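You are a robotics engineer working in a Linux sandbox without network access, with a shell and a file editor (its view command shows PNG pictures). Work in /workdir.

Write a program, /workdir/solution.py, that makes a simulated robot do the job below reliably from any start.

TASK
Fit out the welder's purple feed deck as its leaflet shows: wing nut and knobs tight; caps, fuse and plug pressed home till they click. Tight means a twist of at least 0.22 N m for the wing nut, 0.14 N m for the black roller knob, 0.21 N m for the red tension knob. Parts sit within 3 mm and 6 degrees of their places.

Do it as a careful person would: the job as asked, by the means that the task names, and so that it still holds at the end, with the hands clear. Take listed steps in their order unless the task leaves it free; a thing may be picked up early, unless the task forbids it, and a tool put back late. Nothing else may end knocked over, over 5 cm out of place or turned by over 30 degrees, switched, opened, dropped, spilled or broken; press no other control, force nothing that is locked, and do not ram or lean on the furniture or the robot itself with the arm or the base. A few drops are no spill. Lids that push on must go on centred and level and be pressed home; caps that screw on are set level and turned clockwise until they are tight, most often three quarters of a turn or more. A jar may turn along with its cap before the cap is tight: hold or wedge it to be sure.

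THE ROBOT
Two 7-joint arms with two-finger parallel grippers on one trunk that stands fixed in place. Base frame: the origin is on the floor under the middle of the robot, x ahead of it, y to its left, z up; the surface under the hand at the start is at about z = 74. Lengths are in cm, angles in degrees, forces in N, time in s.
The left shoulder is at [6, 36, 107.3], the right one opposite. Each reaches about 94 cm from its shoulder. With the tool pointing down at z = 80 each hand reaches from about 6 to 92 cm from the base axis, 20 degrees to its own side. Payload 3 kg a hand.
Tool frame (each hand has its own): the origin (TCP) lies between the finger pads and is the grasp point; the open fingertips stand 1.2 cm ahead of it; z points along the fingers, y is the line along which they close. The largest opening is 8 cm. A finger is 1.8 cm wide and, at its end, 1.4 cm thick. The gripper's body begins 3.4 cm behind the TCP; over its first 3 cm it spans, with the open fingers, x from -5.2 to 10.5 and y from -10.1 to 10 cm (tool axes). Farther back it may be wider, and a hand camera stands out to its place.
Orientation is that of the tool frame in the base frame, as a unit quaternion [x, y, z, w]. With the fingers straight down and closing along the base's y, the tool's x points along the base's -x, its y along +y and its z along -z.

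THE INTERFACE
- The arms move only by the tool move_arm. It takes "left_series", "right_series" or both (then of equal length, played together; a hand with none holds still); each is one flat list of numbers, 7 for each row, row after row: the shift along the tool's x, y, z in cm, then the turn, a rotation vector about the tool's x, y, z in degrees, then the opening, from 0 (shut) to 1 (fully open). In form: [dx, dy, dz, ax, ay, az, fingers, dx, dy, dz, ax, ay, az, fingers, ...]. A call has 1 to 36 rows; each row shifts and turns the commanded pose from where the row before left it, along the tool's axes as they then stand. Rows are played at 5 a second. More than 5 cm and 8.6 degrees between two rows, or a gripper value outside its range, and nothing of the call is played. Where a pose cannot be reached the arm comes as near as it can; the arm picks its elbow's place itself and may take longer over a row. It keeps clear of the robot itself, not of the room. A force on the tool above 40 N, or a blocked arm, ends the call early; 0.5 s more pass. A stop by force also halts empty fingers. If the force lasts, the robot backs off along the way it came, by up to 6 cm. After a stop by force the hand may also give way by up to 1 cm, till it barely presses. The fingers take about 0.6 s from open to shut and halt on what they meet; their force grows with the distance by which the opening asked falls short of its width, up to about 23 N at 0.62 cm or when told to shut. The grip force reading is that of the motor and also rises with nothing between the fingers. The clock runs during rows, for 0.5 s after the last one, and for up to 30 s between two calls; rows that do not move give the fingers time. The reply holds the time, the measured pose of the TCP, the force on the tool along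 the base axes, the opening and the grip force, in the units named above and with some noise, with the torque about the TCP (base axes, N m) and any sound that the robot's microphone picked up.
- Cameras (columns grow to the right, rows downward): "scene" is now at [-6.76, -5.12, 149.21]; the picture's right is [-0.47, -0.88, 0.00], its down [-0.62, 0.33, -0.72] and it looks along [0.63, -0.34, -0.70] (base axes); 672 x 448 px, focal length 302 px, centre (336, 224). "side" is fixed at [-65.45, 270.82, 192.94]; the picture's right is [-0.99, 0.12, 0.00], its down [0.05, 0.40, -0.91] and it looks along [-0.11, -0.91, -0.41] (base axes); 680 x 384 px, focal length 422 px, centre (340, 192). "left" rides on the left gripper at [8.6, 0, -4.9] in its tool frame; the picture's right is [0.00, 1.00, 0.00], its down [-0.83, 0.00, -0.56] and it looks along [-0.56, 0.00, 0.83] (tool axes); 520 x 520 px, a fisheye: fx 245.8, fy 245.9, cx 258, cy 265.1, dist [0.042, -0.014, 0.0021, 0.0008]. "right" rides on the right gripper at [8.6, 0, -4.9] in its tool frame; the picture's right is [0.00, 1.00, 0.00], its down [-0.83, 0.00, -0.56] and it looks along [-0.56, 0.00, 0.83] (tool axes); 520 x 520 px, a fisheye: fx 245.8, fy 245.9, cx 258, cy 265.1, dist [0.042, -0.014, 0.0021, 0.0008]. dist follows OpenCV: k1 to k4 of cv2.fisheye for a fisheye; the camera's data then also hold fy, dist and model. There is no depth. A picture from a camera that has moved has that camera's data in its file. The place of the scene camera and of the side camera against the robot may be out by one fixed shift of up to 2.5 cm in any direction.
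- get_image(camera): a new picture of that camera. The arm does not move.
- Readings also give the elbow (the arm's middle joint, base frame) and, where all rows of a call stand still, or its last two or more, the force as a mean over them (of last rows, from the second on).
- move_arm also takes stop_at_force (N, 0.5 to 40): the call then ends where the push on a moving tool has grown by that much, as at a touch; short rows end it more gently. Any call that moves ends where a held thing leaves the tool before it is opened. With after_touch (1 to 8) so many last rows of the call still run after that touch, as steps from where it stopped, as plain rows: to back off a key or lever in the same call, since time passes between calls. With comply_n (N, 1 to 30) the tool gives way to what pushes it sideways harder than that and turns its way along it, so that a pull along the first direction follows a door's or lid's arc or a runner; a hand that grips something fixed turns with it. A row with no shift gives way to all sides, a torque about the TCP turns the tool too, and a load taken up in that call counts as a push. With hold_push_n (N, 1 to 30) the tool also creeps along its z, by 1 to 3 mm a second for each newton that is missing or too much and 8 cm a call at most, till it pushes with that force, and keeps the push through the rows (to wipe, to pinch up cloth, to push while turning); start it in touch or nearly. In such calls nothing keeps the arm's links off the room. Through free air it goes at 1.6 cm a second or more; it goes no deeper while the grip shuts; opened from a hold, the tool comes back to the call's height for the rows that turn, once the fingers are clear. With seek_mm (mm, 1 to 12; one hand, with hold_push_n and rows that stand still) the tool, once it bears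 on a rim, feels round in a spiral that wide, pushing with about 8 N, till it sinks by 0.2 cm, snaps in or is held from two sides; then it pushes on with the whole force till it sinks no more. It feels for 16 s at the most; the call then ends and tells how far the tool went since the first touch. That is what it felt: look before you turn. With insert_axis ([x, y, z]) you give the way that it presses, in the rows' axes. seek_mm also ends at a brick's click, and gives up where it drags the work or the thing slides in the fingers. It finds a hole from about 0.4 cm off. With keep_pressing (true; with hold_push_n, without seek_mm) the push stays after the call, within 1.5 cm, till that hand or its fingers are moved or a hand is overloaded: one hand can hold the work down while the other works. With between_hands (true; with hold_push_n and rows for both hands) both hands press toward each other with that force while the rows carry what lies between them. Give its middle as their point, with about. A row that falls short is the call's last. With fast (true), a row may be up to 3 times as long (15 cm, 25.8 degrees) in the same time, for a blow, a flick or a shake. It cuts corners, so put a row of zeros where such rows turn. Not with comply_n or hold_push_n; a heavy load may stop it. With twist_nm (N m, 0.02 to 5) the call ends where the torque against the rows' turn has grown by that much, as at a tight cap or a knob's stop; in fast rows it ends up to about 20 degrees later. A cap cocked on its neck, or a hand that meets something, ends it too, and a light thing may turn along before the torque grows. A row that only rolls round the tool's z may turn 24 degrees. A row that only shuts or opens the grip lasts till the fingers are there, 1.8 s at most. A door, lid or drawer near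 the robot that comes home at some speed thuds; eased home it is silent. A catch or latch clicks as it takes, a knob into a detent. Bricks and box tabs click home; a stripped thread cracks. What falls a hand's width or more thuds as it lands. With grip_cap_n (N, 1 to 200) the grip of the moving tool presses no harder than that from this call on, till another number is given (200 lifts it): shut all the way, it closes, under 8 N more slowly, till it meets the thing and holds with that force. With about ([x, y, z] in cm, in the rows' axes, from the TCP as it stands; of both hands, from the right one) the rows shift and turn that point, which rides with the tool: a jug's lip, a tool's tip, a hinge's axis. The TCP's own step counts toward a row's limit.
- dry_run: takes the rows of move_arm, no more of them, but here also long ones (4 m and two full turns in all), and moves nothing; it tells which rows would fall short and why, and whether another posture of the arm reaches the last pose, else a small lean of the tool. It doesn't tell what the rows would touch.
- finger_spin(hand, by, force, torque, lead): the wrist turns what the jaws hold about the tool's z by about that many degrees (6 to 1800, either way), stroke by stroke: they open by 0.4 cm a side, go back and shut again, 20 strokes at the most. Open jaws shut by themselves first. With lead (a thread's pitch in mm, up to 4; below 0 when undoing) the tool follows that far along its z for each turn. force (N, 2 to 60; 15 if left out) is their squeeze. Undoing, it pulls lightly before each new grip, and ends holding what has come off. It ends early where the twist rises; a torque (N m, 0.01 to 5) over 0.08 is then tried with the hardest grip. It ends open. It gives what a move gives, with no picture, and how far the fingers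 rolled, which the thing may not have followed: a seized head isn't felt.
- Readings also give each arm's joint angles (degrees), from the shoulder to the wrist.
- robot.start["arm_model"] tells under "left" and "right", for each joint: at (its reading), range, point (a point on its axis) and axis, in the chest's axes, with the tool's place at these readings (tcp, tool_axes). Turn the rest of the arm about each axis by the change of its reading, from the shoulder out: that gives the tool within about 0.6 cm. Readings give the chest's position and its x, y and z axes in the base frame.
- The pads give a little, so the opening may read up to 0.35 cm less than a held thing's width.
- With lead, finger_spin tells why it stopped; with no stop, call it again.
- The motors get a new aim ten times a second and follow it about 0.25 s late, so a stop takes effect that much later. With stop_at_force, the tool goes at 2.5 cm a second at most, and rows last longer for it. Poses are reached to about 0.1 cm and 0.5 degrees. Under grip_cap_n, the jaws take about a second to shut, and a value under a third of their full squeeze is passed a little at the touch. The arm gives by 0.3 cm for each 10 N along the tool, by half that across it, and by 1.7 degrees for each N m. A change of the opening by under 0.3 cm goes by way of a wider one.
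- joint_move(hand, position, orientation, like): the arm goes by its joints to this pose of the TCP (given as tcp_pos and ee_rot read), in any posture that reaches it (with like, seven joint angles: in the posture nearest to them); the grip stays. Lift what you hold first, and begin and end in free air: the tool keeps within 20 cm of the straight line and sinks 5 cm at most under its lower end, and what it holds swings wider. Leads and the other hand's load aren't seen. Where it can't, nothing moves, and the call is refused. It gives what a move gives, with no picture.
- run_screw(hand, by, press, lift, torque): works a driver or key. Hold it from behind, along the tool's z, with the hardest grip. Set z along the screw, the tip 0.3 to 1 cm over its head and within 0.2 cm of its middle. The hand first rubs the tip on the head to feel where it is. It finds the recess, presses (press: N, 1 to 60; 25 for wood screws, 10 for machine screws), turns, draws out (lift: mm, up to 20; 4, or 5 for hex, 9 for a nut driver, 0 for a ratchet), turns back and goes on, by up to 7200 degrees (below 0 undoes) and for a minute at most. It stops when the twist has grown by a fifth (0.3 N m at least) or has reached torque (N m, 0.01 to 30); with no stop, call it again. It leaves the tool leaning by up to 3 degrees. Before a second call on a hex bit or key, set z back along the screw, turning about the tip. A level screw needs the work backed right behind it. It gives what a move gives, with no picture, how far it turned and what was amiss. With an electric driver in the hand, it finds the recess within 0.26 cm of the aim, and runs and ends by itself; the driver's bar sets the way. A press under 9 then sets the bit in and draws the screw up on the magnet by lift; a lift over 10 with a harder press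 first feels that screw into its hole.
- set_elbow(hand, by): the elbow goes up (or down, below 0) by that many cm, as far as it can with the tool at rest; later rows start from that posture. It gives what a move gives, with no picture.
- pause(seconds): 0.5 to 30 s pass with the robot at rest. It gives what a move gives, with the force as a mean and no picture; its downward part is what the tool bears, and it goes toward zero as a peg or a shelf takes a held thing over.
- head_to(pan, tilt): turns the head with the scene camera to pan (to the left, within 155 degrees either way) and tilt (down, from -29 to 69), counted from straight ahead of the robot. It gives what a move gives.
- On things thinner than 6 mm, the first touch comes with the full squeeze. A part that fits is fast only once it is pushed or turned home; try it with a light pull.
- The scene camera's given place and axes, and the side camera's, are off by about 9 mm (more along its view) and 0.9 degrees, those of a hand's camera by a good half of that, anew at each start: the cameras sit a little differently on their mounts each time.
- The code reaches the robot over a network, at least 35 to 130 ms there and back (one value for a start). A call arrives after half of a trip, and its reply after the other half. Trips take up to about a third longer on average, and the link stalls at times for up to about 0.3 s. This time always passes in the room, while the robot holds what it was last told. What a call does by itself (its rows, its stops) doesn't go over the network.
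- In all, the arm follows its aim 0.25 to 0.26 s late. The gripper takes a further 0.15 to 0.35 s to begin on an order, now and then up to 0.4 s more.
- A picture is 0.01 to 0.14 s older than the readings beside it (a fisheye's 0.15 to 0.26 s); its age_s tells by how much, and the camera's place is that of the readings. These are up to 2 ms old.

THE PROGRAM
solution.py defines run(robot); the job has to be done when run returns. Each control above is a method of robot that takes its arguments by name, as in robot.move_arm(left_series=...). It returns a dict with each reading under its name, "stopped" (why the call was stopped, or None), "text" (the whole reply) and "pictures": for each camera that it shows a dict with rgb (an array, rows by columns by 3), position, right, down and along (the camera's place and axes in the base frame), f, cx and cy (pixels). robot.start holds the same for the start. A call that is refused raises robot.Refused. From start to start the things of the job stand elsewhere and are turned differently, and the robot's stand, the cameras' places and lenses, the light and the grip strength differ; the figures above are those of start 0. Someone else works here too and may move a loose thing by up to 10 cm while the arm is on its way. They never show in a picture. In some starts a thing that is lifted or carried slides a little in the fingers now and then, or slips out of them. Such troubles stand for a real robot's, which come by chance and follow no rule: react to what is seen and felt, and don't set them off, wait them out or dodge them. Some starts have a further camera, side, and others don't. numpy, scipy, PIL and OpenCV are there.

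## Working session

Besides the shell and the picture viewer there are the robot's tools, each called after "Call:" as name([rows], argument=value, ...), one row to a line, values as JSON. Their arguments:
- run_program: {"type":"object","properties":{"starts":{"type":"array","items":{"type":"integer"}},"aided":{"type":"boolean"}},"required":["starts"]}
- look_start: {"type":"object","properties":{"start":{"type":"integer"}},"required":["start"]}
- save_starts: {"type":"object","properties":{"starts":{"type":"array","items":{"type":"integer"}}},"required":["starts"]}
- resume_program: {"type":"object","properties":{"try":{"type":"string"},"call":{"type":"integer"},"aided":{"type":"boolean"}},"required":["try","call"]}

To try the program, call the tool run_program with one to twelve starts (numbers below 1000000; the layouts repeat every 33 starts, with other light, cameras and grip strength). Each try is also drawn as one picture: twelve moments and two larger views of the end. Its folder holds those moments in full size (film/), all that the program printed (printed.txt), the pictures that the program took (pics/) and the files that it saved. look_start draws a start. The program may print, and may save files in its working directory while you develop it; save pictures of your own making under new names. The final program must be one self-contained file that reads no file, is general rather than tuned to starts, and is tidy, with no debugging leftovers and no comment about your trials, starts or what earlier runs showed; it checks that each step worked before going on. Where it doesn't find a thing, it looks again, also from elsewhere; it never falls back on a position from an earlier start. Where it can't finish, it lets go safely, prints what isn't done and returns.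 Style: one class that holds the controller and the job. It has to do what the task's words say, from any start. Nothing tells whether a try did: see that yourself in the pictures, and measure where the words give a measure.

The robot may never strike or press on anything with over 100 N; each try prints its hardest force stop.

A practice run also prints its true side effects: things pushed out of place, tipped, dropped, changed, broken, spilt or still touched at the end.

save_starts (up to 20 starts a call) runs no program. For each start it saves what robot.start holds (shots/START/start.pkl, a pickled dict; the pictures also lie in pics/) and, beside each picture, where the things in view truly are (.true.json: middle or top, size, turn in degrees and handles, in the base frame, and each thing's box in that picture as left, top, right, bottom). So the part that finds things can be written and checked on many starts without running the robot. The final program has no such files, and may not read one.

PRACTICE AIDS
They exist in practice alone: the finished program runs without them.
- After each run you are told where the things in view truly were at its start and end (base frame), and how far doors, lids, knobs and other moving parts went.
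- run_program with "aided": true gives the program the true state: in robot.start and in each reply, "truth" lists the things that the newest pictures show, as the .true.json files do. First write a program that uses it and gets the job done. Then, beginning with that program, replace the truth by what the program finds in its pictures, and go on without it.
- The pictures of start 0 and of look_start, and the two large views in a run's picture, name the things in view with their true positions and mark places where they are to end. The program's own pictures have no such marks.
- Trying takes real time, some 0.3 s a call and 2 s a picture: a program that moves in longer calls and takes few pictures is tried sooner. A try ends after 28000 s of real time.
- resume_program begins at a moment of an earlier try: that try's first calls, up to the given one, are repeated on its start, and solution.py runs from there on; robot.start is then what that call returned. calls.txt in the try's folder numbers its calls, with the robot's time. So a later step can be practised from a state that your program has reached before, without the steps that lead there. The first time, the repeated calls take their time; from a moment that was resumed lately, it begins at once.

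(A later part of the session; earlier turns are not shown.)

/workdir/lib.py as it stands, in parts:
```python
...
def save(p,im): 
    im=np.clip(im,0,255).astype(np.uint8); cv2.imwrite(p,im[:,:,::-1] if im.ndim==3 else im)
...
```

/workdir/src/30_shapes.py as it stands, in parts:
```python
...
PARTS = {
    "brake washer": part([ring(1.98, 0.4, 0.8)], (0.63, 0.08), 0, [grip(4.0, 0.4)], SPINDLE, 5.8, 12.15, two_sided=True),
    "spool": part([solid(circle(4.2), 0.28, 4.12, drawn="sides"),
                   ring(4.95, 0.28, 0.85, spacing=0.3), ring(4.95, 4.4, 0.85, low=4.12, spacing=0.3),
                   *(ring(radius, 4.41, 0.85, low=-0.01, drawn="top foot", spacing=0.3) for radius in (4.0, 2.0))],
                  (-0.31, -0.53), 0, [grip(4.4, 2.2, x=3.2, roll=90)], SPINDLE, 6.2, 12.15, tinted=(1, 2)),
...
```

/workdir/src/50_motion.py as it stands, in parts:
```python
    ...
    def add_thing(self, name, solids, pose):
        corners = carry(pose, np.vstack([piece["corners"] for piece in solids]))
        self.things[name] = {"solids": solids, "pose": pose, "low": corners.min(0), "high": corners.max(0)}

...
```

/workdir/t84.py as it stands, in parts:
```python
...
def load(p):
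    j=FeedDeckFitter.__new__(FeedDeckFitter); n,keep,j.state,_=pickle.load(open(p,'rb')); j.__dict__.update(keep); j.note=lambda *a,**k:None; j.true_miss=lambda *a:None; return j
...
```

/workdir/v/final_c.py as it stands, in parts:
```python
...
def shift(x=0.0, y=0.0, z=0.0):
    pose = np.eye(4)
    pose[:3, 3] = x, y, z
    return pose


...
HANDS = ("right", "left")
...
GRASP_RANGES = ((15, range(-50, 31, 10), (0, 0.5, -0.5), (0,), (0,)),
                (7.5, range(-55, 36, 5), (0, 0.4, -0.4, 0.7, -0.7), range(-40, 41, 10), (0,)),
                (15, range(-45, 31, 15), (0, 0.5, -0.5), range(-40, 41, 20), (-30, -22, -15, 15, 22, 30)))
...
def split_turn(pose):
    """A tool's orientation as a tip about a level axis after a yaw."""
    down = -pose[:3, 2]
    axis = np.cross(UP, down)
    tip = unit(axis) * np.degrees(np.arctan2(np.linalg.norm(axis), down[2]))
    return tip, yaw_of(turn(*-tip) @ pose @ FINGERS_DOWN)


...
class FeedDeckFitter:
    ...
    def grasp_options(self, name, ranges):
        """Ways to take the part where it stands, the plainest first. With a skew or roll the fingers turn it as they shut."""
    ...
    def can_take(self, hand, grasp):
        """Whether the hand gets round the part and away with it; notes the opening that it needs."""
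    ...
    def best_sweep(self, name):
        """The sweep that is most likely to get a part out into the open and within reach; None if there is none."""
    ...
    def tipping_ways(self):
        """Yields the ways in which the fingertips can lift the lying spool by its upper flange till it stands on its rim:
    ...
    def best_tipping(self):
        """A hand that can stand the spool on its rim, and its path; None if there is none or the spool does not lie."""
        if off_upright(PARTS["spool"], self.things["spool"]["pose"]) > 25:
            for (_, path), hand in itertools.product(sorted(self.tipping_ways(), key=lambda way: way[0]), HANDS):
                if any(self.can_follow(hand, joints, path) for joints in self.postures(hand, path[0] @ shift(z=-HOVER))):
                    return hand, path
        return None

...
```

View /workdir/v/a.png

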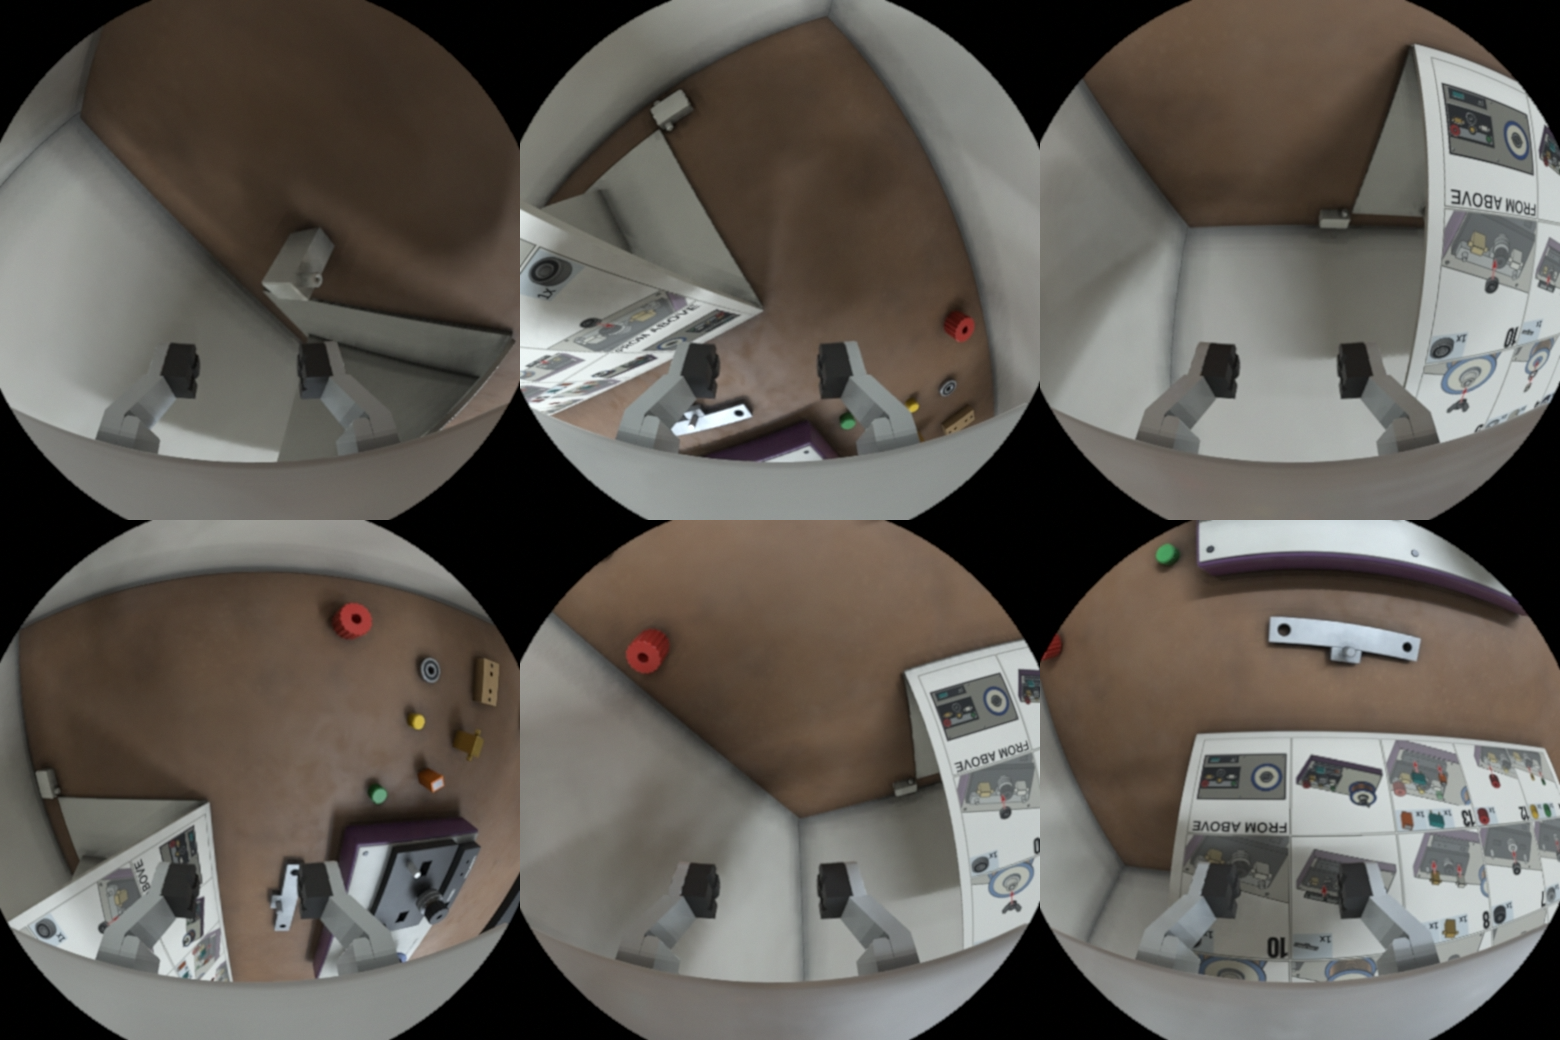

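View /workdir/v/b.png

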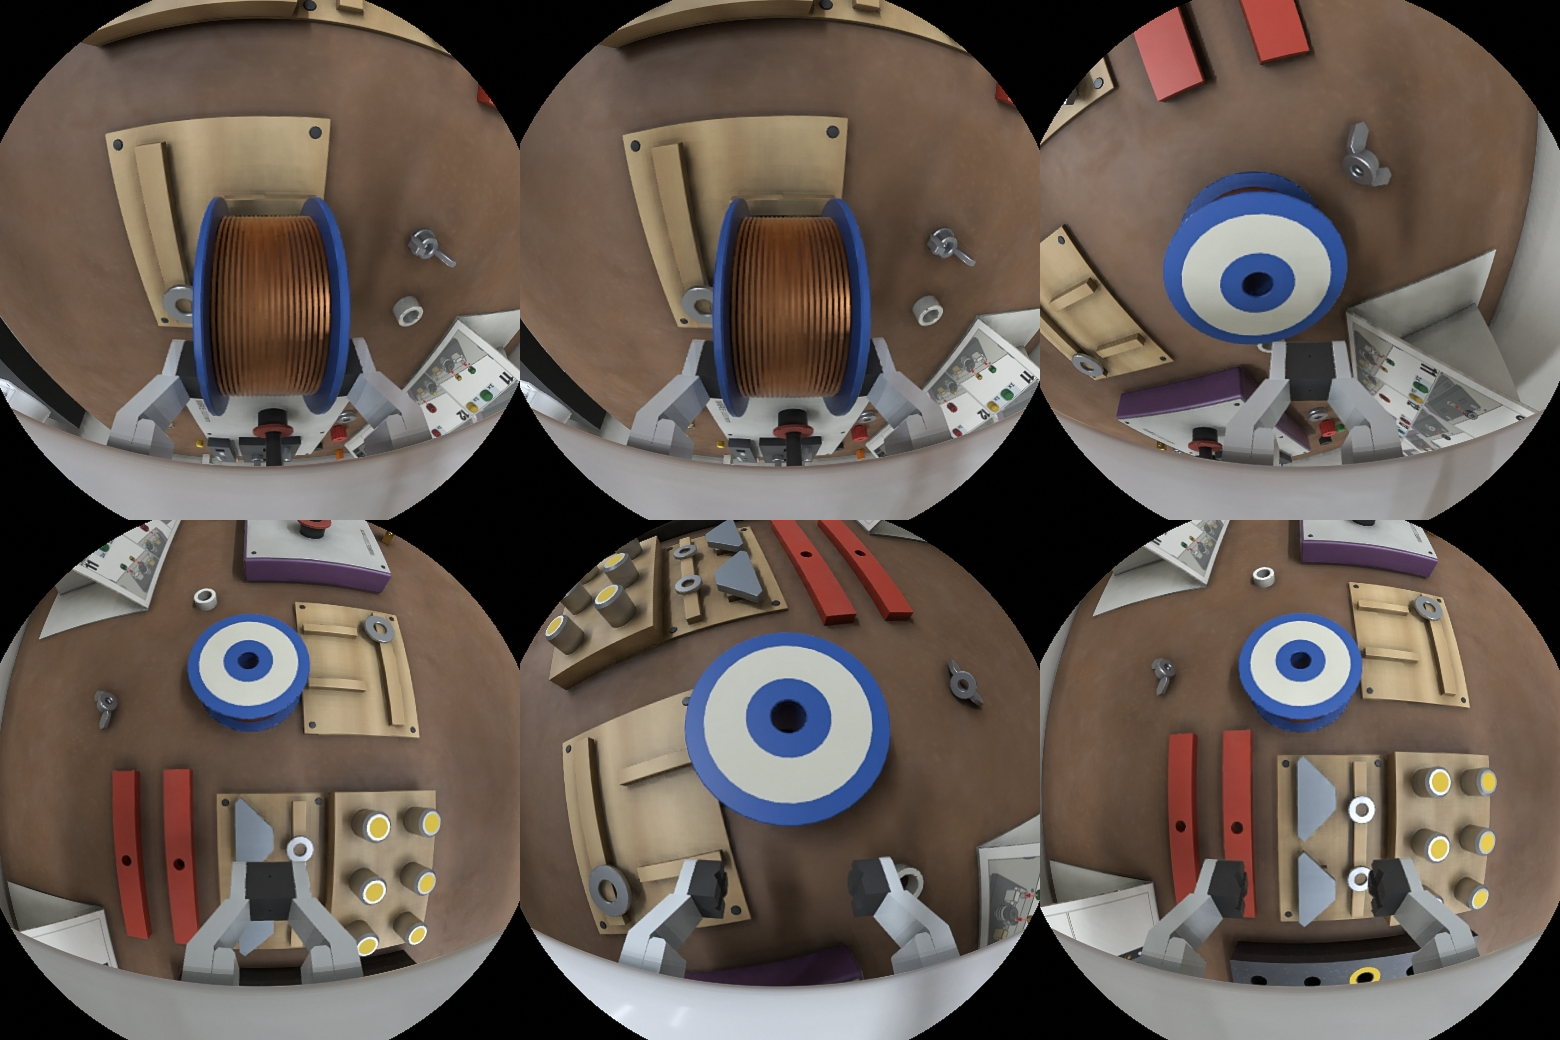

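```bash
cd /workdir; cat t84.py | head -30; ls runs/040_start117 runs/040_start118 runs/034_start18 | tr '\n' ' '; grep -n "inlet" runs/040_start117/log.txt runs/034_start18/log.txt | cut -c1-220 | head -30; ls runs/055_start150/pics | sed 's/.json//;s/.png//' | sort -n | uniq | tr '\n' ' '; sed -n '425,500p' runs/055_start150/calls.txt | tr '\n' ';'
```

```text
from offj import *
import pickle
def load(p):
    j=FeedDeckFitter.__new__(FeedDeckFitter); n,keep,j.state,_=pickle.load(open(p,'rb')); j.__dict__.update(keep); j.note=lambda *a,**k:None; j.true_miss=lambda *a:None; return j
if __name__=='__main__':
  for r in sys.argv[1:]:
    j=load(f'runs/{r}/ck_plug.pkl'); print(r,'model wing yaw',round(yaw_of(j.things['wing nut']['pose'])))
  j=load('runs/052_start137/ck_idler_bearing.pkl'); pose=j.things['wing nut']['pose']
  tool=j.on_deck()@tool_pose((2.98,-2.68,8.99),0,-10)
  for yaw in (round(yaw_of(pose)),-18,0,28,60,120):
    j.add_thing('wing nut',PARTS['wing nut']['solids'],shift(*pose[:3,3])@turn(z=yaw)); print(yaw,round(j.hand_slack(tool,1.6,['deck']),2),round(j.hand_slack(shift(z=-1.2)@tool,1.6,['deck','pressure arm']),2))
runs/034_start18: calls.txt ck_black_knob.pkl ck_brake_washer.pkl ck_collar.pkl ck_drive_roller.pkl ck_fuse.pkl ck_green_cap.pkl ck_idler_bearing.pkl ck_inlet_guide.pkl ck_lost_inlet_guide465.pkl ck_lost_inlet_guide491.pkl ck_lost_inlet_guide530.pkl ck_lost_red_knob731.pkl ck_outlet_guide.pkl ck_plug.pkl ck_pressure_arm.pkl ck_red_knob.pkl ck_spool.pkl ck_spool_washer.pkl ck_surveyed.pkl ck_wing_nut.pkl ck_yellow_cap.pkl film film.png log.pkl log.txt pics printed.txt replies.txt solution.py  runs/040_start117: calls.txt ck_black_knob.pkl ck_brake_washer.pkl ck_collar.pkl ck_drive_roller.pkl ck_fuse.pkl ck_green_cap.pkl ck_idler_bearing.pkl ck_inlet_guide.pkl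 ck_lost_brake_washer99.pkl ck_lost_inlet_guide465.pkl ck_lost_pressure_arm547.pkl ck_lost_red_knob711.pkl ck_outlet_guide.pkl ck_plug.pkl ck_pressure_arm.pkl ck_red_knob.pkl ck_spool.pkl ck_spool_washer.pkl ck_surveyed.pkl ck_wing_nut.pkl ck_yellow_cap.pkl film film.png log.pkl log.txt pics printed.txt replies.txt solution.py  runs/040_start118: calls.txt ck_black_knob.pkl ck_brake_washer.pkl ck_collar.pkl ck_drive_roller.pkl ck_fuse.pkl ck_green_cap.pkl ck_idler_bearing.pkl ck_inlet_guide.pkl ck_lost_brake_washer98.pkl ck_lost_fuse914.pkl ck_lost_inlet_guide578.pkl ck_lost_spool_washer225.pkl ck_outlet_guide.pkl ck_plug.pkl ck_pressure_arm.pkl ck_red_knob.pkl ck_spool.pkl ck_spool_washer.pkl ck_surveyed.pkl ck_wing_nut.pkl ck_yellow_cap.pkl film film.png log.pkl log.txt pics printed.txt replies.txt solution.py runs/040_start117/log.txt:50:[67] 105.8 FOUND inlet guide 0.73 (array([ 0.04, -0.  , -0.05]), 0)
runs/040_start117/log.txt:204:[439] 735.1 TAKE inlet guide right lean 30 yaw 59.31 opening 4.14 turns True
runs/040_start117/log.txt:206:[446] 755.6 refit inlet guide [ 32.7  -24.26  -0.02] moved 0.04 yaw 11.01 share 0.78 miss (array([ 0.07,  0.02, -0.05]), 0)
runs/040_start117/log.txt:209:[455] 767.2 hold inlet guide moved [-0.02  0.02 -0.05] [0. 0. 0.] share 0.45 true-held (array([0.45, 0.59, 0.01]), 31)
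runs/040_start117/log.txt:210:[456] 769.0 SET DOWN inlet guide tilt 0.00
runs/040_start117/log.txt:213:[461] 781.2 hold inlet guide moved [-0.01  0.01  0.  ] [-0.05 -0.16  0.03] share 0.36 true-held (array([ 0.43, -0.51,  0.04]), 1)
runs/040_start117/log.txt:214:[465] 789.1 CHECKPOINT lost inlet guide465
runs/040_start117/log.txt:218:[476] 808.9 SEARCH inlet guide [-21.95  32.97   0.98] 19 0.84 (0, (array([-0.09,  0.01, -0.05]), 0)) (array([-21.51,  32.49,  -0.02]), -46.0, 0)
runs/040_start117/log.txt:219:[476] 808.9 TAKE inlet guide right lean 0 yaw -45.55 opening 2.50 turns False
runs/040_start117/log.txt:222:[487] 834.9 refit inlet guide [-21.44  32.47  -0.02] moved 0.02 yaw 134.29 share 0.77 miss (array([-0.07,  0.01, -0.05]), 0)
runs/040_start117/log.txt:225:[493] 843.3 hold inlet guide moved [ 0.    0.01 -0.03] [-0. -0.  0.] share 0.65 true-held (array([-0.02, -0.04,  0.05]), 0)
runs/040_start117/log.txt:228:[498] 853.1 hold inlet guide moved [-0.01 -0.   -0.05] [ 0.04 -0.11 -0.  ] share 0.64 true-held (array([0.01, 0.01, 0.06]), 0)
runs/040_start117/log.txt:233:[513] 870.6 DONE inlet guide -0.00 0.89 (array([-0.02, -0.02, -0.07]), 0)
runs/040_start117/log.txt:234:[513] 870.6 CHECKPOINT inlet guide
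runs/034_start18/log.txt:47:[68] 107.2 FOUND inlet guide 0.78 (array([ 0.06, -0.04, -0.05]), 0)
runs/034_start18/log.txt:199:[447] 740.8 TAKE inlet guide right lean -15 yaw 97.25 opening 4.96 turns True
runs/034_start18/log.txt:201:[453] 755.1 refit inlet guide [ 32.7  -24.29   0.01] moved 0.03 yaw 11.46 share 0.80 miss (array([ 0.07, -0.01, -0.05]), 0)
runs/034_start18/log.txt:204:[462] 767.4 TROUBLE the inlet guide slipped out of the fingers
runs/034_start18/log.txt:205:[465] 771.8 CHECKPOINT lost inlet guide465
runs/034_start18/log.txt:208:[472] 783.8 SEARCH inlet guide [ 33.26 -24.11   1.01] 19 0.81 (0, (array([ 0.06, -0.04, -0.05]), 0)) (array([ 32.57, -24.4 ,   0.01]), 7.0, 0)
runs/034_start18/log.txt:209:[472] 783.8 TAKE inlet guide right lean -15 yaw 93.78 opening 4.96 turns True
runs/034_start18/log.txt:211:[476] 793.9 refit inlet guide [ 32.5  -24.4    0.01] moved 0.04 yaw 8.08 share 0.82 miss (array([ 0.07, -0.  , -0.05]), 0)
runs/034_start18/log.txt:214:[482] 802.4 hold inlet guide moved [0.01 0.01 0.01] [-0. -0. -0.] share 0.18 true-held (array([-0.21, -0.  , -0.24]), 2)
runs/034_start18/log.txt:215:[483] 803.9 SET DOWN inlet guide tilt 0.00
runs/034_start18/log.txt:217:[487] 813.1 hold inlet guide moved [-0.01  0.    0.04] [-0.    0.01 -0.  ] share 0.14 true-held (array([-0.04,  0.33, -0.14]), 33)
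runs/034_start18/log.txt:218:[491] 820.3 CHECKPOINT lost inlet guide491
runs/034_start18/log.txt:221:[498] 830.9 SEARCH inlet guide [-22.09  32.79   1.01] 19 0.84 (74, (array([ 0.04,  0.05, -0.01]), 72)) (array([-22.02,  33.2 ,  -0.69]), -92.0, 72)
runs/034_start18/log.txt:225:[507] 842.4 SEARCH inlet guide [-22.13  33.11   1.42] 13 0.71 (74, (array([ 0.06,  0.03, -0.01]), 72)) (array([-22.02,  33.2 ,  -0.69]), -92.0, 72)
runs/034_start18/log.txt:226:[507] 842.4 TAKE inlet guide right lean 10 yaw 87.44 opening 2.50 turns False
runs/034_start18/log.txt:228:[513] 856.1 refit inlet guide [-21.96  34.93   0.97] moved 0.19 yaw -91.78 share 0.75 miss (array([-0.01, -0.14, -0.01]), 72)
000_left 000_right 000_scene 000_side 002_right 004_left 009_right 013_right 017_right 020_right 024_right 029_right 033_right 036_right 040_right 045_right 048_right 056_left 060_left 064_left 067_left 072_left 077_left 081_left 086_left 098_right 108_right 114_right 130_right 147_right 153_right 160_right 166_right 198_right 205_right 211_right 216_right 232_right 236_right 244_right 249_right 263_right 267_right 276_right 282_right 382_right 388_right 393_right 400_right 410_right 417_right 423_right 428_right 505_right 512_right 523_right 527_right 532_right 537_right 540_right 545_right 549_right 552_right 557_right 561_right 564_right 568_right 572_right 576_right 580_right 585_right 589_right 592_right 595_right 598_right 601_right 604_right 610_right 619_left 623_left 627_right 631_right 636_right 640_left 644_left 648_right 651_right 654_right 657_right 660_right 663_right 668_left 671_left 674_left 677_left 683_left 425 695.0 s move_arm;426 698.0 s move_arm;427 699.4 s move_arm;428 701.6 s move_arm;429 702.4 s move_arm;430 704.0 s move_arm;431 707.8 s move_arm;432 710.1 s move_arm;433 712.4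 s move_arm;434 713.2 s move_arm;435 714.0 s move_arm;436 714.8 s move_arm;437 716.4 s move_arm;438 719.4 s move_arm;439 721.0 s move_arm;440 723.3 s move_arm;441 724.1 s move_arm;442 725.7 s move_arm;443 728.7 s move_arm;444 730.8 s move_arm;445 733.0 s move_arm;446 733.8 s move_arm;447 735.5 s move_arm;448 738.5 s move_arm;449 740.5 s move_arm;450 742.8 s move_arm;451 743.6 s move_arm;452 745.2 s move_arm;453 748.3 s move_arm;454 749.5 s move_arm;455 751.2 s move_arm;456 753.0 s move_arm;457 753.8 s move_arm;458 753.9 s get_image;459 757.8 s move_arm;460 761.5 s move_arm;461 765.2 s joint_move;462 769.6 s move_arm;463 773.2 s move_arm;464 774.0 s move_arm;465 774.1 s get_image;466 778.3 s move_arm;467 779.9 s move_arm;468 781.5 s move_arm;469 782.9 s move_arm;470 784.4 s move_arm;471 785.8 s move_arm;472 790.2 s move_arm;473 792.0 s move_arm;474 792.8 s move_arm;475 792.9 s get_image;476 797.3 s move_arm;477 799.1 s move_arm;478 800.0 s move_arm;479 800.1 s get_image;480 823.1 s move_arm;481 823.9 s move_arm;482 824.8 s move_arm;483 824.9 s get_image;484 827.2 s joint_move;485 831.4 s move_arm;486 832.4 s move_arm;487 833.4 s move_arm;488 833.5 s get_image;489 839.6 s move_arm;490 840.4 s move_arm;491 840.5 s get_image;492 844.8 s move_arm;493 847.4 s joint_move;494 848.6 s move_arm;495 849.4 s move_arm;496 849.5 s get_image;497 853.8 s joint_move;498 856.8 s move_arm;499 857.6 s move_arm;500 857.7 s get_image;
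```

```bash
cd /workdir; python3 - <<'E'
from PIL import Image
im=Image.new("RGB",(1500,500))
for i,(n,c) in enumerate([("512_right",(298,265)),("523_right",(150,110)),("527_right",(295,217))]):
    p=Image.open(f"runs/055_start150/pics/{n}.png"); h=70 if i==0 else 45
    im.paste(p.crop((c[0]-h,c[1]-h,c[0]+h,c[1]+h)).resize((500,500),Image.LANCZOS).point(lambda v:min(255,v*1.6)),(500*i,0))
im.save("v/a.png")
E
cat > t90.py <<'E'
from t84 import *
import time
j=load('runs/040_start117/ck_black_knob.pkl')
print({k:(np.round(v['low'],1),np.round(v['high'],1)) for k,v in j.things.items() if k not in PARTS and not k.startswith('clutter')})
name='inlet guide'
print(j.things[name]['pose'][:3,3])
for ri,ranges in enumerate(GRASP_RANGES):
    t=time.time(); opts=j.grasp_options(name,ranges); good=[]
    for g in opts:
        if j.can_take('right',g):
            good.append(g)
            if len(good)>=12: break
    print(ri,len(opts),time.time()-t)
    for g in good: print('  ',g['lean'],round(split_turn(g['tool'])[1]),round(g['cost']),g['width'],round(g['span'],2),round(g['opening'],2),g['tight'],np.round(g['tool'][:3,3]-j.things[name]['pose'][:3,3],2),np.round(g['tool'][2,1],2))
t=time.time(); s=j.best_sweep(name); print(s and (s['hand'],s['opening'],s['behind'],s['path'][-1][:3,3]-s['path'][0][:3,3],split_turn(s['path'][0])),time.time()-t)
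E
cat offj.py | head -20; python3 t90.py; grep -n '"inlet guide"' -A3 src/30_shapes.py; grep -n "^GUIDE\|def guide" -A6 src/30_shapes.py
```

```text
"""offline job object with survey views"""
from lib import *
import lib,types
src=''.join(open(f).read() for f in sorted(glob.glob('/workdir/src/[4-8]*.py')) if f>'/workdir/src/49')
exec(compile(src,'cls','exec'),lib.__dict__); FeedDeckFitter=lib.FeedDeckFitter
np.set_printoptions(precision=2)
def job(run,level=0):
    V,deck,leaf,T,A=survey_of(run); d=(glob.glob(f'/workdir/data/{run}')+glob.glob(f'/workdir/runs/{run}'))[0]
    j=FeedDeckFitter.__new__(FeedDeckFitter); n,keep,j.state,_=pickle.load(open(d+'/ck_surveyed.pkl','rb')); j.__dict__.update(keep); j.relief=None
    wall=j.things['wall']; j.things={}; j.add_thing('deck',DECK,deck); j.add_thing("table", [solid(rectangle(110, 300), -5, 0, drawn="")], shift(75, 0, TABLE)); j.add_thing("unseen", [solid(rectangle(110, 300), 0, 10.6, drawn="")], shift(75, 0, TABLE))
    j.add_thing('wall',[solid(rectangle(20, 300, 10), -TABLE, 150, drawn="")],wall['pose'])
    for i,l in enumerate(leaf): j.add_thing(f'leaflet {i}',*l)
    j.lines=[]
    def note(*w,level=0,**k):
        j.lines.append(w)
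        if level<=j.level: print(*[f'{x:.2f}' if isinstance(x,float) else x for x in w])
    j.level=level; j.note=note; j.T=T
    j.true_miss=lambda n,p:(np.array(T[n]['centre'])-carry(p,PARTS[n]['middle']))
    return j,V,A
{'table': (array([  20., -150.,   69.]), array([130., 150.,  74.])), 'deck': (array([ 51.3, -45.4,  74. ]), array([ 68.1, -16.6,  87.2])), 'side wall': (array([-95.3, -89.9,   0. ]), array([204.7, -69.8, 224. ])), 'leaflet 0': (array([83.9, 21. , 74. ]), array([104. ,  63.3, 101.5])), 'leaflet 1': (array([ 81.9, -48.8,  74. ]), array([102.5,  -6.3, 101.5])), 'back wall': (array([ 105.2, -211. ,    0. ]), array([125.3,  89. , 224. ])), 'cradle': (array([ 50.3, -13. ,  74. ]), array([62.7,  2.5, 75.4])), 'holder': (array([ 50.8, -64.4,  74. ]), array([ 53.6, -59.6,  75.5]))}
[ 92.46 -55.2   74.  ]
0 162 0.07358932495117188
1 2090 1.046457052230835
2 1296 0.9654605388641357
   30 59 210 1.3 3.54 4.14 True [-0.62 -0.14  3.38] -0.5
('right', 8.0, False, array([-9.66, -2.59,  0.  ]), (array([-11.56, -15.23,   0.  ]), np.float64(103.41447084770137))) 2.0984997749328613
117:    "inlet guide": part(GUIDE, (0.03, 0.03), 180, GUIDE_GRIPS, INLET, 4.0, 5.2, yaw=90),
118-    "outlet guide": part(GUIDE, (0.28, 0.7), 180, GUIDE_GRIPS, OUTLET, 4.0, 5.2, yaw=90),
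119-    "pressure arm": part([solid(rectangle(12.2, 2.0), 0, 1.0, [circle(0.54, -5.0), circle(0.44, 5.0)], spacing=0.25),
120-                          solid(rectangle(2.38, 1.12, 0, -1.54), 0, 1.0),
95:GUIDE = [solid(rectangle(2.0, 1.3), 0, 3.3), solid(circle(0.3), -1.68, 1.68, frame=shift(z=2.68) @ turn(y=90))]
96:GUIDE_GRIPS = [grip(1.3, 2.7, length=2.4), grip(2.0, 1.3, 90), grip(3.36, 2.68, 90)]
97-PIN = (1.6, -7.5)
98-
99-GREY = (0.01, -0.01)
100-
101-# In the order of the leaflet.
102-PARTS = {
```

View /workdir/v/a.png

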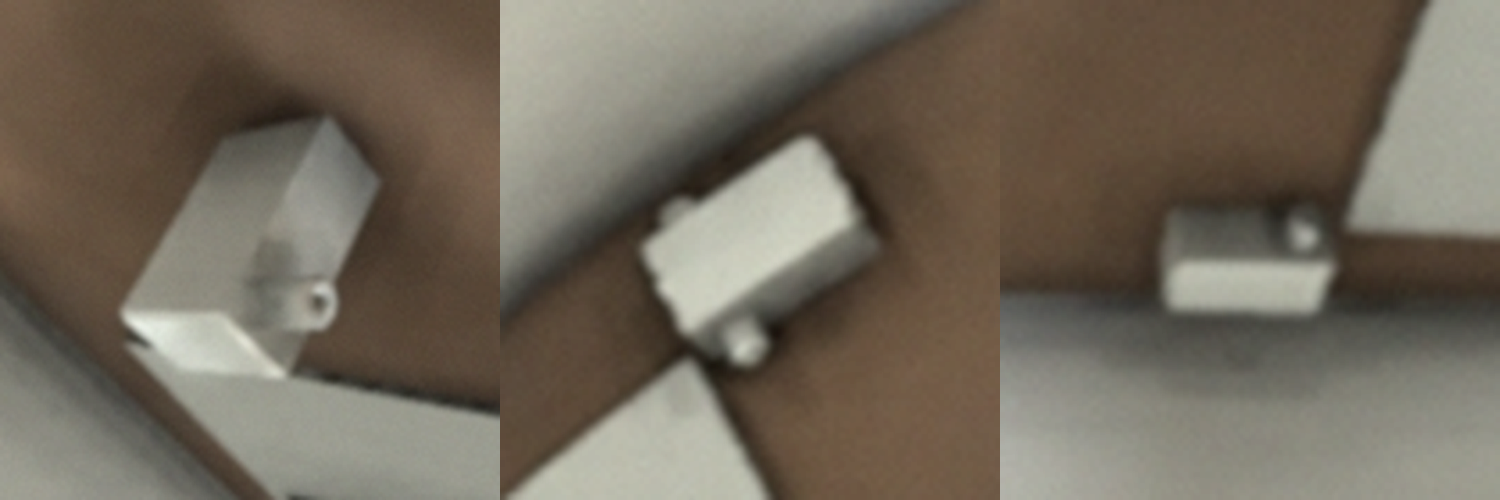

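```bash
cd /workdir; for f in runs/0[345]*/log.txt; do grep -n -A9 "turns True" $f | grep -E "TAKE.*True|TROUBLE|shut|SET DOWN" | cut -c1-120 | sed "s|^[0-9]*[:-]\[[0-9]*\] [0-9.]*|$(basename $(dirname $f))|"; done | awk '{printf "%s%s", (/TAKE/?"\n":" || "), (/TAKE/?$0:substr($0,index($0,$2),46))}' | cut -c1-200 | head -50; echo; echo DRAGS; for f in runs/0[2345]*/log.txt; do grep -h "DRAG" $f | cut -c1-130 | sed "s|^|$(basename $(dirname $f)) |"; done | head -30
```

```text
031_start0 TAKE fuse right lean 20 yaw -113.60 opening 2.38 turns True || shut [-0.02 -0.   -0.03] | at [ 13.   -34.34   || TROUBLE test drop
031_start27 TAKE plug right lean 20 yaw -51.46 opening 3.01 turns True || shut [-0.   -0.    0.06] | at [ 24.25 -32.02   || TROUBLE test drop
031_start31 TAKE fuse right lean 20 yaw -70.00 opening 2.44 turns True || shut [ 0.03 -0.    0.01] | at [  1.61 -34.52   || SET DOWN fuse tilt 0.00
031_start32 TAKE outlet guide right lean 25 yaw -99.98 opening 2.30 turns True || shut [-0.02 -0.    0.05] | at [ -3.94 -28.13   || SET DOWN outlet guide tilt 1.55
032_start10 TAKE plug right lean -30 yaw 156.22 opening 3.73 turns True || shut [0.04 0.   0.  ] | at [ 23.2  -24.12   3. || SET DOWN plug tilt 0.00
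032_start2 TAKE outlet guide right lean 0 yaw 126.56 opening 4.48 turns True || shut [ 0.02 -0.   -0.06] | at [ -6.29 -25.43   || TROUBLE the fingers did not close on the outle
032_start3 TAKE outlet guide right lean 0 yaw -69.09 opening 3.99 turns True || shut [-0.01 -0.    0.05] | at [ 20.02 -29.11   || SET DOWN outlet guide tilt 0.00
032_start4 TAKE pressure arm right lean 25 yaw -34.60 opening 2.92 turns True || shut [-0.    0.   -0.01] | at [ 18.33 -30.41   || SET DOWN pressure arm tilt 0.00
032_start6 TAKE wing nut right lean 0 yaw 43.02 opening 2.78 turns True || shut [-0.04 -0.    0.02] | at [ 8.16 33.49  2. || SET DOWN wing nut tilt 0.00
032_start7 TAKE outlet guide right lean 25 yaw -102.69 opening 2.30 turns True || shut [-0.    0.    0.07] | at [ 23.41 -35.26   || SET DOWN outlet guide tilt 0.00
034_start0 TAKE fuse right lean 15 yaw -114.55 opening 2.38 turns True || shut [0.01 0.   0.05] | at [ 13.34 -33.54   2. || SET DOWN fuse tilt 0.00
034_start18 TAKE inlet guide right lean -15 yaw 97.25 opening 4.96 turns True || shut [ 0.03 -0.   -0.03] | at [ 32.49 -24.8    || TROUBLE the inlet guide slipped out of the fin
034_start18 TAKE inlet guide right lean -15 yaw 93.78 opening 4.96 turns True || shut [ 0.02  0.   -0.  ] | at [ 32.29 -24.9    || SET DOWN inlet guide tilt 0.00
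034_start26 TAKE yellow cap right lean -15 yaw 115.88 opening 3.00 turns True || shut [-0. -0. -0.] | at [ 33.65 -23.28   2.77] || TROUBLE the fingers did not close on the yello
034_start26 TAKE yellow cap right lean 15 yaw 78.96 opening 3.00 turns True || shut [-0.04 -0.   -0.02] | at [ 33.75 -23.38   || TROUBLE the fingers did not close on the yello || TROUBLE no hand gets 
034_start29 TAKE idler bearing right lean 0 yaw 165.01 opening 3.52 turns True || shut [ 0.02 -0.   -0.03] | at [13.48  8.41  2. || TROUBLE the fingers did not close on the idler
034_start29 TAKE idler bearing right lean 15 yaw 28.02 opening 3.52 turns True || shut [-0.01 -0.   -0.06] | at [14.05  9.61  2. || TROUBLE the fingers did not close on the idler
034_start29 TAKE idler bearing right lean -15 yaw -151.98 opening 3.52 turns True || shut [-0.06 -0.    0.09] | at [13.45 10.7   2. || TROUBLE the fingers did not close on the idler
034_start29 TAKE idler bearing right lean -15 yaw -152.93 opening 3.75 turns True || shut [ 0.03  0.   -0.05] | at [13.17 11.19  2. || TROUBLE the fingers did not close on the idler
034_start29 TAKE idler bearing right lean -15 yaw -152.93 opening 3.75 turns True || shut [-0.04  0.   -0.  ] | at [13.18 11.29  2. || TROUBLE the fingers did not close on the idler
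034_start29 TAKE idler bearing right lean -15 yaw -152.93 opening 3.75 turns True || shut [-0.    0.   -0.05] | at [13.2  11.26  2. || TROUBLE the fingers did not close on the idler
034_start29 TAKE idler bearing right lean -15 yaw -152.93 opening 3.75 turns True || shut [-0.01 -0.    0.02] | at [13.1  11.35  2. || TROUBLE the fingers did not close on the idler
034_start29 TAKE idler bearing left lean -15 yaw -147.06 opening 3.75 turns True || shut [-0.01 -0.   -0.01] | at [12.79 12.05  2. || TROUBLE the fingers did not close on the idler
040_start117 TAKE inlet guide right lean 30 yaw 59.31 opening 4.14 turns True || shut [ 0.    0.   -0.02] | at [ 32.1  -24.42   || SET DOWN inlet guide tilt 0.00
040_start118 TAKE fuse right lean 0 yaw -104.90 opening 2.92 turns True || shut [ 0.04  0.   -0.03] | at [ 18.66 -31.7    || SET DOWN fuse tilt 0.00
040_start121 TAKE pressure arm right lean 15 yaw 64.49 opening 3.35 turns True || shut [ 0.04 -0.   -0.02] | at [ 27.   -27.93   || TROUBLE the fingers did not close on the press
040_start121 TAKE pressure arm right lean 0 yaw 56.14 opening 4.45 turns True || shut [0.01 0.   0.04] | at [ 25.95 -30.24   2. || TROUBLE the fingers did not close on the press
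040_start121 TAKE pressure arm right lean 0 yaw 54.55 opening 2.75 turns True || shut [-0.04  0.    0.34] | at [ 26.06 -30.45   || SET DOWN pressure arm tilt 0.00
041_start126 TAKE plug right lean 20 yaw -51.25 opening 3.01 turns True || shut [0.04 0.   0.05] | at [ 24.08 -32.21   3. || SET DOWN plug tilt 0.00
041_start130 TAKE fuse right lean 20 yaw -69.22 opening 2.44 turns True || shut [ 0.05 -0.    0.07] | at [  1.47 -34.57   || SET DOWN fuse tilt 0.00 || TROUBLE the fuse slipped out of the fingers
041_start132 TAKE fuse right lean 15 yaw -114.57 opening 2.38 turns True || shut [ 0.03  0.   -0.  ] | at [ 13.3  -33.59   || SET DOWN fuse tilt 0.00
041_start135 TAKE outlet guide right lean 0 yaw -68.37 opening 3.99 turns True || shut [-0.02 -0.   -0.04] | at [ 19.95 -29.06   || SET DOWN outlet guide tilt 0.00
042_start0 TAKE spool right lean -50 yaw 69.97 opening 8.00 turns True || shut [ 0.01 -0.   -0.03] | at [-13.37  17.44   || TROUBLE the fingers did not close on the spool
042_start0 TAKE spool right lean -50 yaw 79.97 opening 8.00 turns True || shut [0.01 0.   0.  ] | at [-14.96  15.03   2. || TROUBLE the fingers did not close on the spool
042_start28 TAKE spool right lean -50 yaw 0.07 opening 8.00 turns True || shut [-0.    0.   -0.01] | at [-20.7   -1.47   || TROUBLE the fingers did not close on the spool
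042_start28 TAKE spool right lean -50 yaw 0.07 opening 8.00 turns True || shut [ 0.02 -0.    0.01] | at [-23.45  -1.26   || TROUBLE the fingers did not close on the spool
042_start28 TAKE spool right lean -50 yaw 0.07 opening 8.00 turns True || shut [-0.09  0.    0.04] | at [-26.23  -1.11   || TROUBLE the fingers did not close on the spool
042_start28 TAKE spool right lean -50 yaw 0.07 opening 8.00 turns True || shut [ 0.06 -0.   -0.02] | at [-28.95  -1.32   || TROUBLE the fingers did not close on the spool
046_start23 TAKE spool right lean 0 yaw 80.53 opening 6.09 turns True || shut [ 0.01  0.   -0.11] | at [-3.96 19.34  9.
046_start23 TAKE spool right lean 0 yaw 80.23 opening 5.90 turns True || shut [ 0.04  0.   -0.05] | at [-4.41 19.39  9.
052_start138 TAKE wing nut right lean 0 yaw 43.21 opening 2.78 turns True || shut [ 0.03 -0.    0.09] | at [ 8.19 33.56  2. || SET DOWN wing nut tilt 0.00
052_start139 TAKE outlet guide right lean 25 yaw -102.13 opening 2.30 turns True || shut [0.05 0.   0.1 ] | at [ 23.29 -35.39   3. || SET DOWN outlet guide tilt 0.00

DRAGS
035_start26 [674] 1069.6 DRAG yellow cap right 8.00 [-2.  0.  0.] False [ -0. -42.   0.] 180.00
036_start29 [559] 942.0 DRAG idler bearing right 8.00 [-1.04 -3.86  0.  ] False [ 0. -0.  0.] 165.00
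038_start26 [674] 1069.6 DRAG yellow cap right 8.00 [-2.  0.  0.] False [ -0. -42.   0.] 180.00
038_start26 [701] 1124.8 DRAG yellow cap right 8.00 [-2.9  -0.78  0.  ] False [ -0.64 -37.68   0.  ] -161.09
041_start125 [652] 983.1 DRAG yellow cap right 8.00 [-2.  0.  0.] False [ -0. -42.   0.] 180.00
041_start125 [679] 1039.2 DRAG yellow cap right 8.00 [-2.9  -0.78  0.  ] False [ -0.64 -37.68   0.  ] -161.09
041_start128 [592] 995.6 DRAG idler bearing right 8.00 [0.52 1.93 0.  ] True [ 0. -0.  0.] 165.00
041_start128 [612] 1057.7 DRAG idler bearing right 8.00 [-4.5   7.79  0.  ] True [28.02 -1.65  0.  ] -153.21
046_start14 [135] 249.3 DRAG spool right 0.00 [ 4.5  -7.79  0.  ] False [ 0. -0.  0.] -60.00
046_start14 [156] 298.3 DRAG spool left 0.00 [-2.6  1.5  0. ] True [ 6.   10.39 -0.  ] 60.00
046_start14 [173] 339.5 DRAG spool right 0.00 [3. 0. 0.] False [ 0. -0.  0.] 0.00
046_start14 [192] 387.1 DRAG spool right 0.00 [3. 0. 0.] False [ 0. -0.  0.] 90.00
046_start14 [211] 441.0 DRAG spool right 0.00 [ 2.9  -0.78  0.  ] True [  8.85 -26.63   0.  ] -101.79
046_start14 [236] 506.1 DRAG spool right 0.00 [ 2.59 -9.66  0.  ] False [ 0. -0.  0.] -75.00
046_start14 [262] 569.8 DRAG spool right 0.00 [ 2.59 -9.66  0.  ] False [ 0. -0.  0.] 15.00
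046_start14 [282] 621.7 DRAG spool right 0.00 [ 3.5  -6.06  0.  ] False [ 0. -0.  0.] -60.00
046_start14 [303] 673.0 DRAG spool right 0.00 [ 3.5  -6.06  0.  ] False [ 0. -0.  0.] 30.00
046_start14 [325] 724.7 DRAG spool right 0.00 [ 3.5  -6.06  0.  ] False [ 0. -0.  0.] 120.00
046_start14 [347] 776.3 DRAG spool right 0.00 [ 3.5  -6.06  0.  ] False [ 0. -0.  0.] -150.00
046_start14 [371] 836.0 DRAG spool right 0.00 [ 3.5  -6.06  0.  ] False [  6.   -10.39   0.  ] -60.00
046_start14 [394] 890.0 DRAG spool right 0.00 [ 2.59 -9.66  0.  ] False [ 0. -0.  0.] 105.00
046_start14 [417] 942.8 DRAG spool right 0.00 [ 2.59 -9.66  0.  ] False [ 0. -0.  0.] -165.00
046_start14 [442] 1004.0 DRAG spool right 0.00 [ 3.5  -6.06  0.  ] False [10.39  6.   -0.  ] 30.00
046_start14 [465] 1057.5 DRAG spool right 0.00 [ 3.5  -6.06  0.  ] False [-6.   10.39  0.  ] 120.00
046_start14 [489] 1113.3 DRAG spool right 0.00 [ 2.59 -9.66  0.  ] False [  3.11 -11.59   0.  ] -75.00
046_start14 [514] 1173.9 DRAG spool right 0.00 [ 3.5  -6.06  0.  ] False [-10.39  -6.     0.  ] -150.00
046_start14 [539] 1239.7 DRAG spool right 0.00 [ 3.5  -6.06  0.  ] False [-6.   10.39  0.  ] -60.00
046_start14 [561] 1296.1 DRAG spool right 0.00 [ 3.5  -6.06  0.  ] False [-10.39  -6.     0.  ] 30.00
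046_start14 [582] 1352.8 DRAG spool right 0.00 [ 3.5  -6.06  0.  ] False [  6.   -10.39   0.  ] 120.00
046_start14 [606] 1413.5 DRAG spool right 0.00 [ 2.59 -9.66  0.  ] False [11.59  3.11 -0.  ] 15.00
```

```bash
cd /workdir; cat > t91.py <<'E'
from t84 import *
import time
def scene(x=78.5,y=15.8):
    j=load('runs/040_start118/ck_brake_washer.pkl')
    j.add_thing('spool',PARTS['spool']['solids'],shift(x,y,74.0))
    j.add_thing('collar',PARTS['collar']['solids'],shift(82.5,1.5,74.0))
    return j
if __name__=='__main__':
    j=scene()
    for k,v in j.things.items():
        if np.hypot(*(np.clip([78.5,15.8],v['low'][:2],v['high'][:2])-[78.5,15.8]))<22: print(k,np.round(v['low'],1),np.round(v['high'],1))
    print({h:j.chain[h]['points'][0] for h in HANDS})
    for keepnut in (True,False):
        if not keepnut: j.add_thing('wing nut',PARTS['wing nut']['solids'],shift(93,13.8,74))
        t=time.time(); ways=list(j.tipping_ways()); print('ways',len(ways),[(round(c,1),round(split_turn(p[0])[1])) for c,p in ways][:10]); print('tip',j.best_tipping() is not None,time.time()-t)
        t=time.time(); s=j.best_sweep('spool'); print(s and (s['hand'],s['opening'],s['behind'],s['path'][-1][:3,3]-s['path'][0][:3,3],split_turn(s['path'][0])),time.time()-t)
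E
python3 t91.py; sed -n '195,280p' runs/055_start151/calls.txt | tr '\n' ';' | sed 's/ s / /g;s/move_arm/m/g;s/get_image/IMG/g'; grep -n "def vague" -A4 src/*.py; grep -n "def slack" -A22 src/50_motion.py; grep -n "def has_failed" -A4 src/*.py
```

```text
table [  20. -150.   69.] [130. 150.  74.]
deck [ 61.4 -30.4  74. ] [78.2 -1.6 87.2]
leaflet 1 [ 87.7 -41.5  74. ] [109.7   1.6 101.5]
spool [73.6 10.9 74. ] [83.4 20.8 78.4]
cradle [60.3  2.  74. ] [72.7 17.5 75.4]
wing nut [78.5  9.1 74. ] [83.1 11.3 76.4]
spool washer [62.   3.9 75.3] [65.6  7.4 75.7]
collar [81.3  0.3 74. ] [83.7  2.7 75.4]
clutter 0 [60.2 22.9 74. ] [61.7 31.9 80. ]
clutter 2 [61.7 22.7 74. ] [71.7 31.9 80. ]
clutter 3 [61.7 31.9 74. ] [71.7 35.7 80. ]
clutter 4 [71.7 23.1 74. ] [81.2 31.9 80. ]
clutter 5 [71.7 31.9 74. ] [81.4 35.7 80. ]
clutter 6 [82.9 20.6 74. ] [91.7 21.9 80. ]
clutter 7 [82.9 21.9 74. ] [91.7 31.9 80. ]
clutter 8 [82.9 31.9 74. ] [91.7 35.6 80. ]
clutter 9 [91.7 20.9 74. ] [92.7 21.9 80. ]
clutter 10 [91.7 21.9 74. ] [93.4 31.9 80. ]
clutter 11 [91.7 31.9 74. ] [93.4 35.6 80. ]
{'right': array([  6.01, -36.01, 107.31]), 'left': array([  5.99,  35.99, 107.31])}
ways 0 []
tip False 0.9083552360534668
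('left', 0.0, False, array([3., 0., 0.]), (array([ 0., -0.,  0.]), np.float64(0.0))) 1.2017285823822021
ways 0 []
tip False 0.9932947158813477
('left', 0.0, False, array([ 0., -3.,  0.]), (array([ 0., -0.,  0.]), np.float64(-90.00000000000001))) 7.557087659835815
195 321.0 joint_move;196 322.8 m;197 326.2 m;198 327.0 m;199 327.0 IMG;200 329.0 joint_move;201 330.8 m;202 331.5 m;203 331.6 IMG;204 353.4 m;205 357.9 m;206 358.7 m;207 359.4 m;208 359.5 IMG;209 360.3 m;210 361.0 m;211 364.6 m;212 366.8 m;213 373.6 m;214 374.3 m;215 376.1 m;216 378.2 joint_move;217 382.0 m;218 382.8 m;219 382.8 IMG;220 387.1 m;221 387.9 m;222 388.6 m;223 388.7 IMG;224 394.8 m;225 399.2 m;226 403.4 m;227 404.1 m;228 404.9 m;229 404.9 IMG;230 408.7 m;231 416.0 m;232 418.5 m;233 422.6 m;234 423.3 m;235 423.4 IMG;236 427.6 m;237 428.3 m;238 429.1 m;239 429.1 IMG;240 437.6 m;241 438.3 m;242 439.1 m;243 439.1 IMG;244 443.4 m;245 444.1 m;246 444.9 m;247 444.9 IMG;248 454.4 m;249 455.1 m;250 455.9 m;251 455.9 IMG;252 460.2 m;253 461.0 m;254 461.7 m;255 461.8 IMG;256 471.1 m;257 471.8 m;258 472.6 m;259 472.6 IMG;260 476.9 m;261 477.6 m;262 478.4 m;263 478.4 IMG;264 488.0 m;265 488.8 m;266 489.5 m;267 489.6 IMG;268 493.9 m;269 494.6 m;270 495.4 m;271 495.4 IMG;272 504.9 m;273 505.6 m;274 506.4 m;275 506.4 IMG;276 510.8 m;277 511.6 m;278 512.3 m;279 512.4 IMG;280 521.3 m;src/55_looking.py:12:    def vague(self):
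src/55_looking.py-13-        """The things whose true shapes are not known."""
src/55_looking.py-14-        return [name for name in self.things if name.startswith(("unseen", "clutter"))]
src/55_looking.py-15-
src/55_looking.py-16-    def covers(self, point, but=(), reach=25.0):
89:    def slack(self, points, ignore=()):
90-        """Least room that the points (x, y, z, radius) have, up to 3 cm."""
91-        least = 3.0
92-        centres, radii = points[:, :3], points[:, 3]
93-        low, high = centres - radii[:, None] - least, centres + radii[:, None] + least
94-        lowest, highest = low.min(0), high.max(0)
95-        for name, thing in self.things.items():
96-            if name in ignore or (thing["low"] > highest).any() or (thing["high"] < lowest).any():
97-                continue
98-            near = ((low < thing["high"]) & (high > thing["low"])).all(1)
99-            if near.any():
100-                least = min(least, (clearance(thing["solids"], thing["pose"], centres[near]) - radii[near]).min())
101-        return least
102-
103-    def hand_slack(self, pose, opening, ignore=(), load=None):
104-        points = hand_points(opening)
105-        if load is not None:
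106-            points = np.vstack([points, load])
107-        return self.slack(placed(pose, points), ignore)
108-
109-    def arm_slack(self, hand, joints, pose):
110-        """Room between this arm and the things, and between it and the other arm at its rest."""
111-        arm = arm_points(self.chain[hand], joints)
src/50_motion.py:259:    def has_failed(self, tool):
src/50_motion.py-260-        """Whether the hand has met with trouble at about this pose."""
src/50_motion.py-261-        return any(gap(tool, other)[0] < 0.6 and gap(tool, other)[1] < 14 for other in self.spurned)
src/50_motion.py-262-
src/50_motion.py-263-    def go(self, hand, goal, then=()):
```

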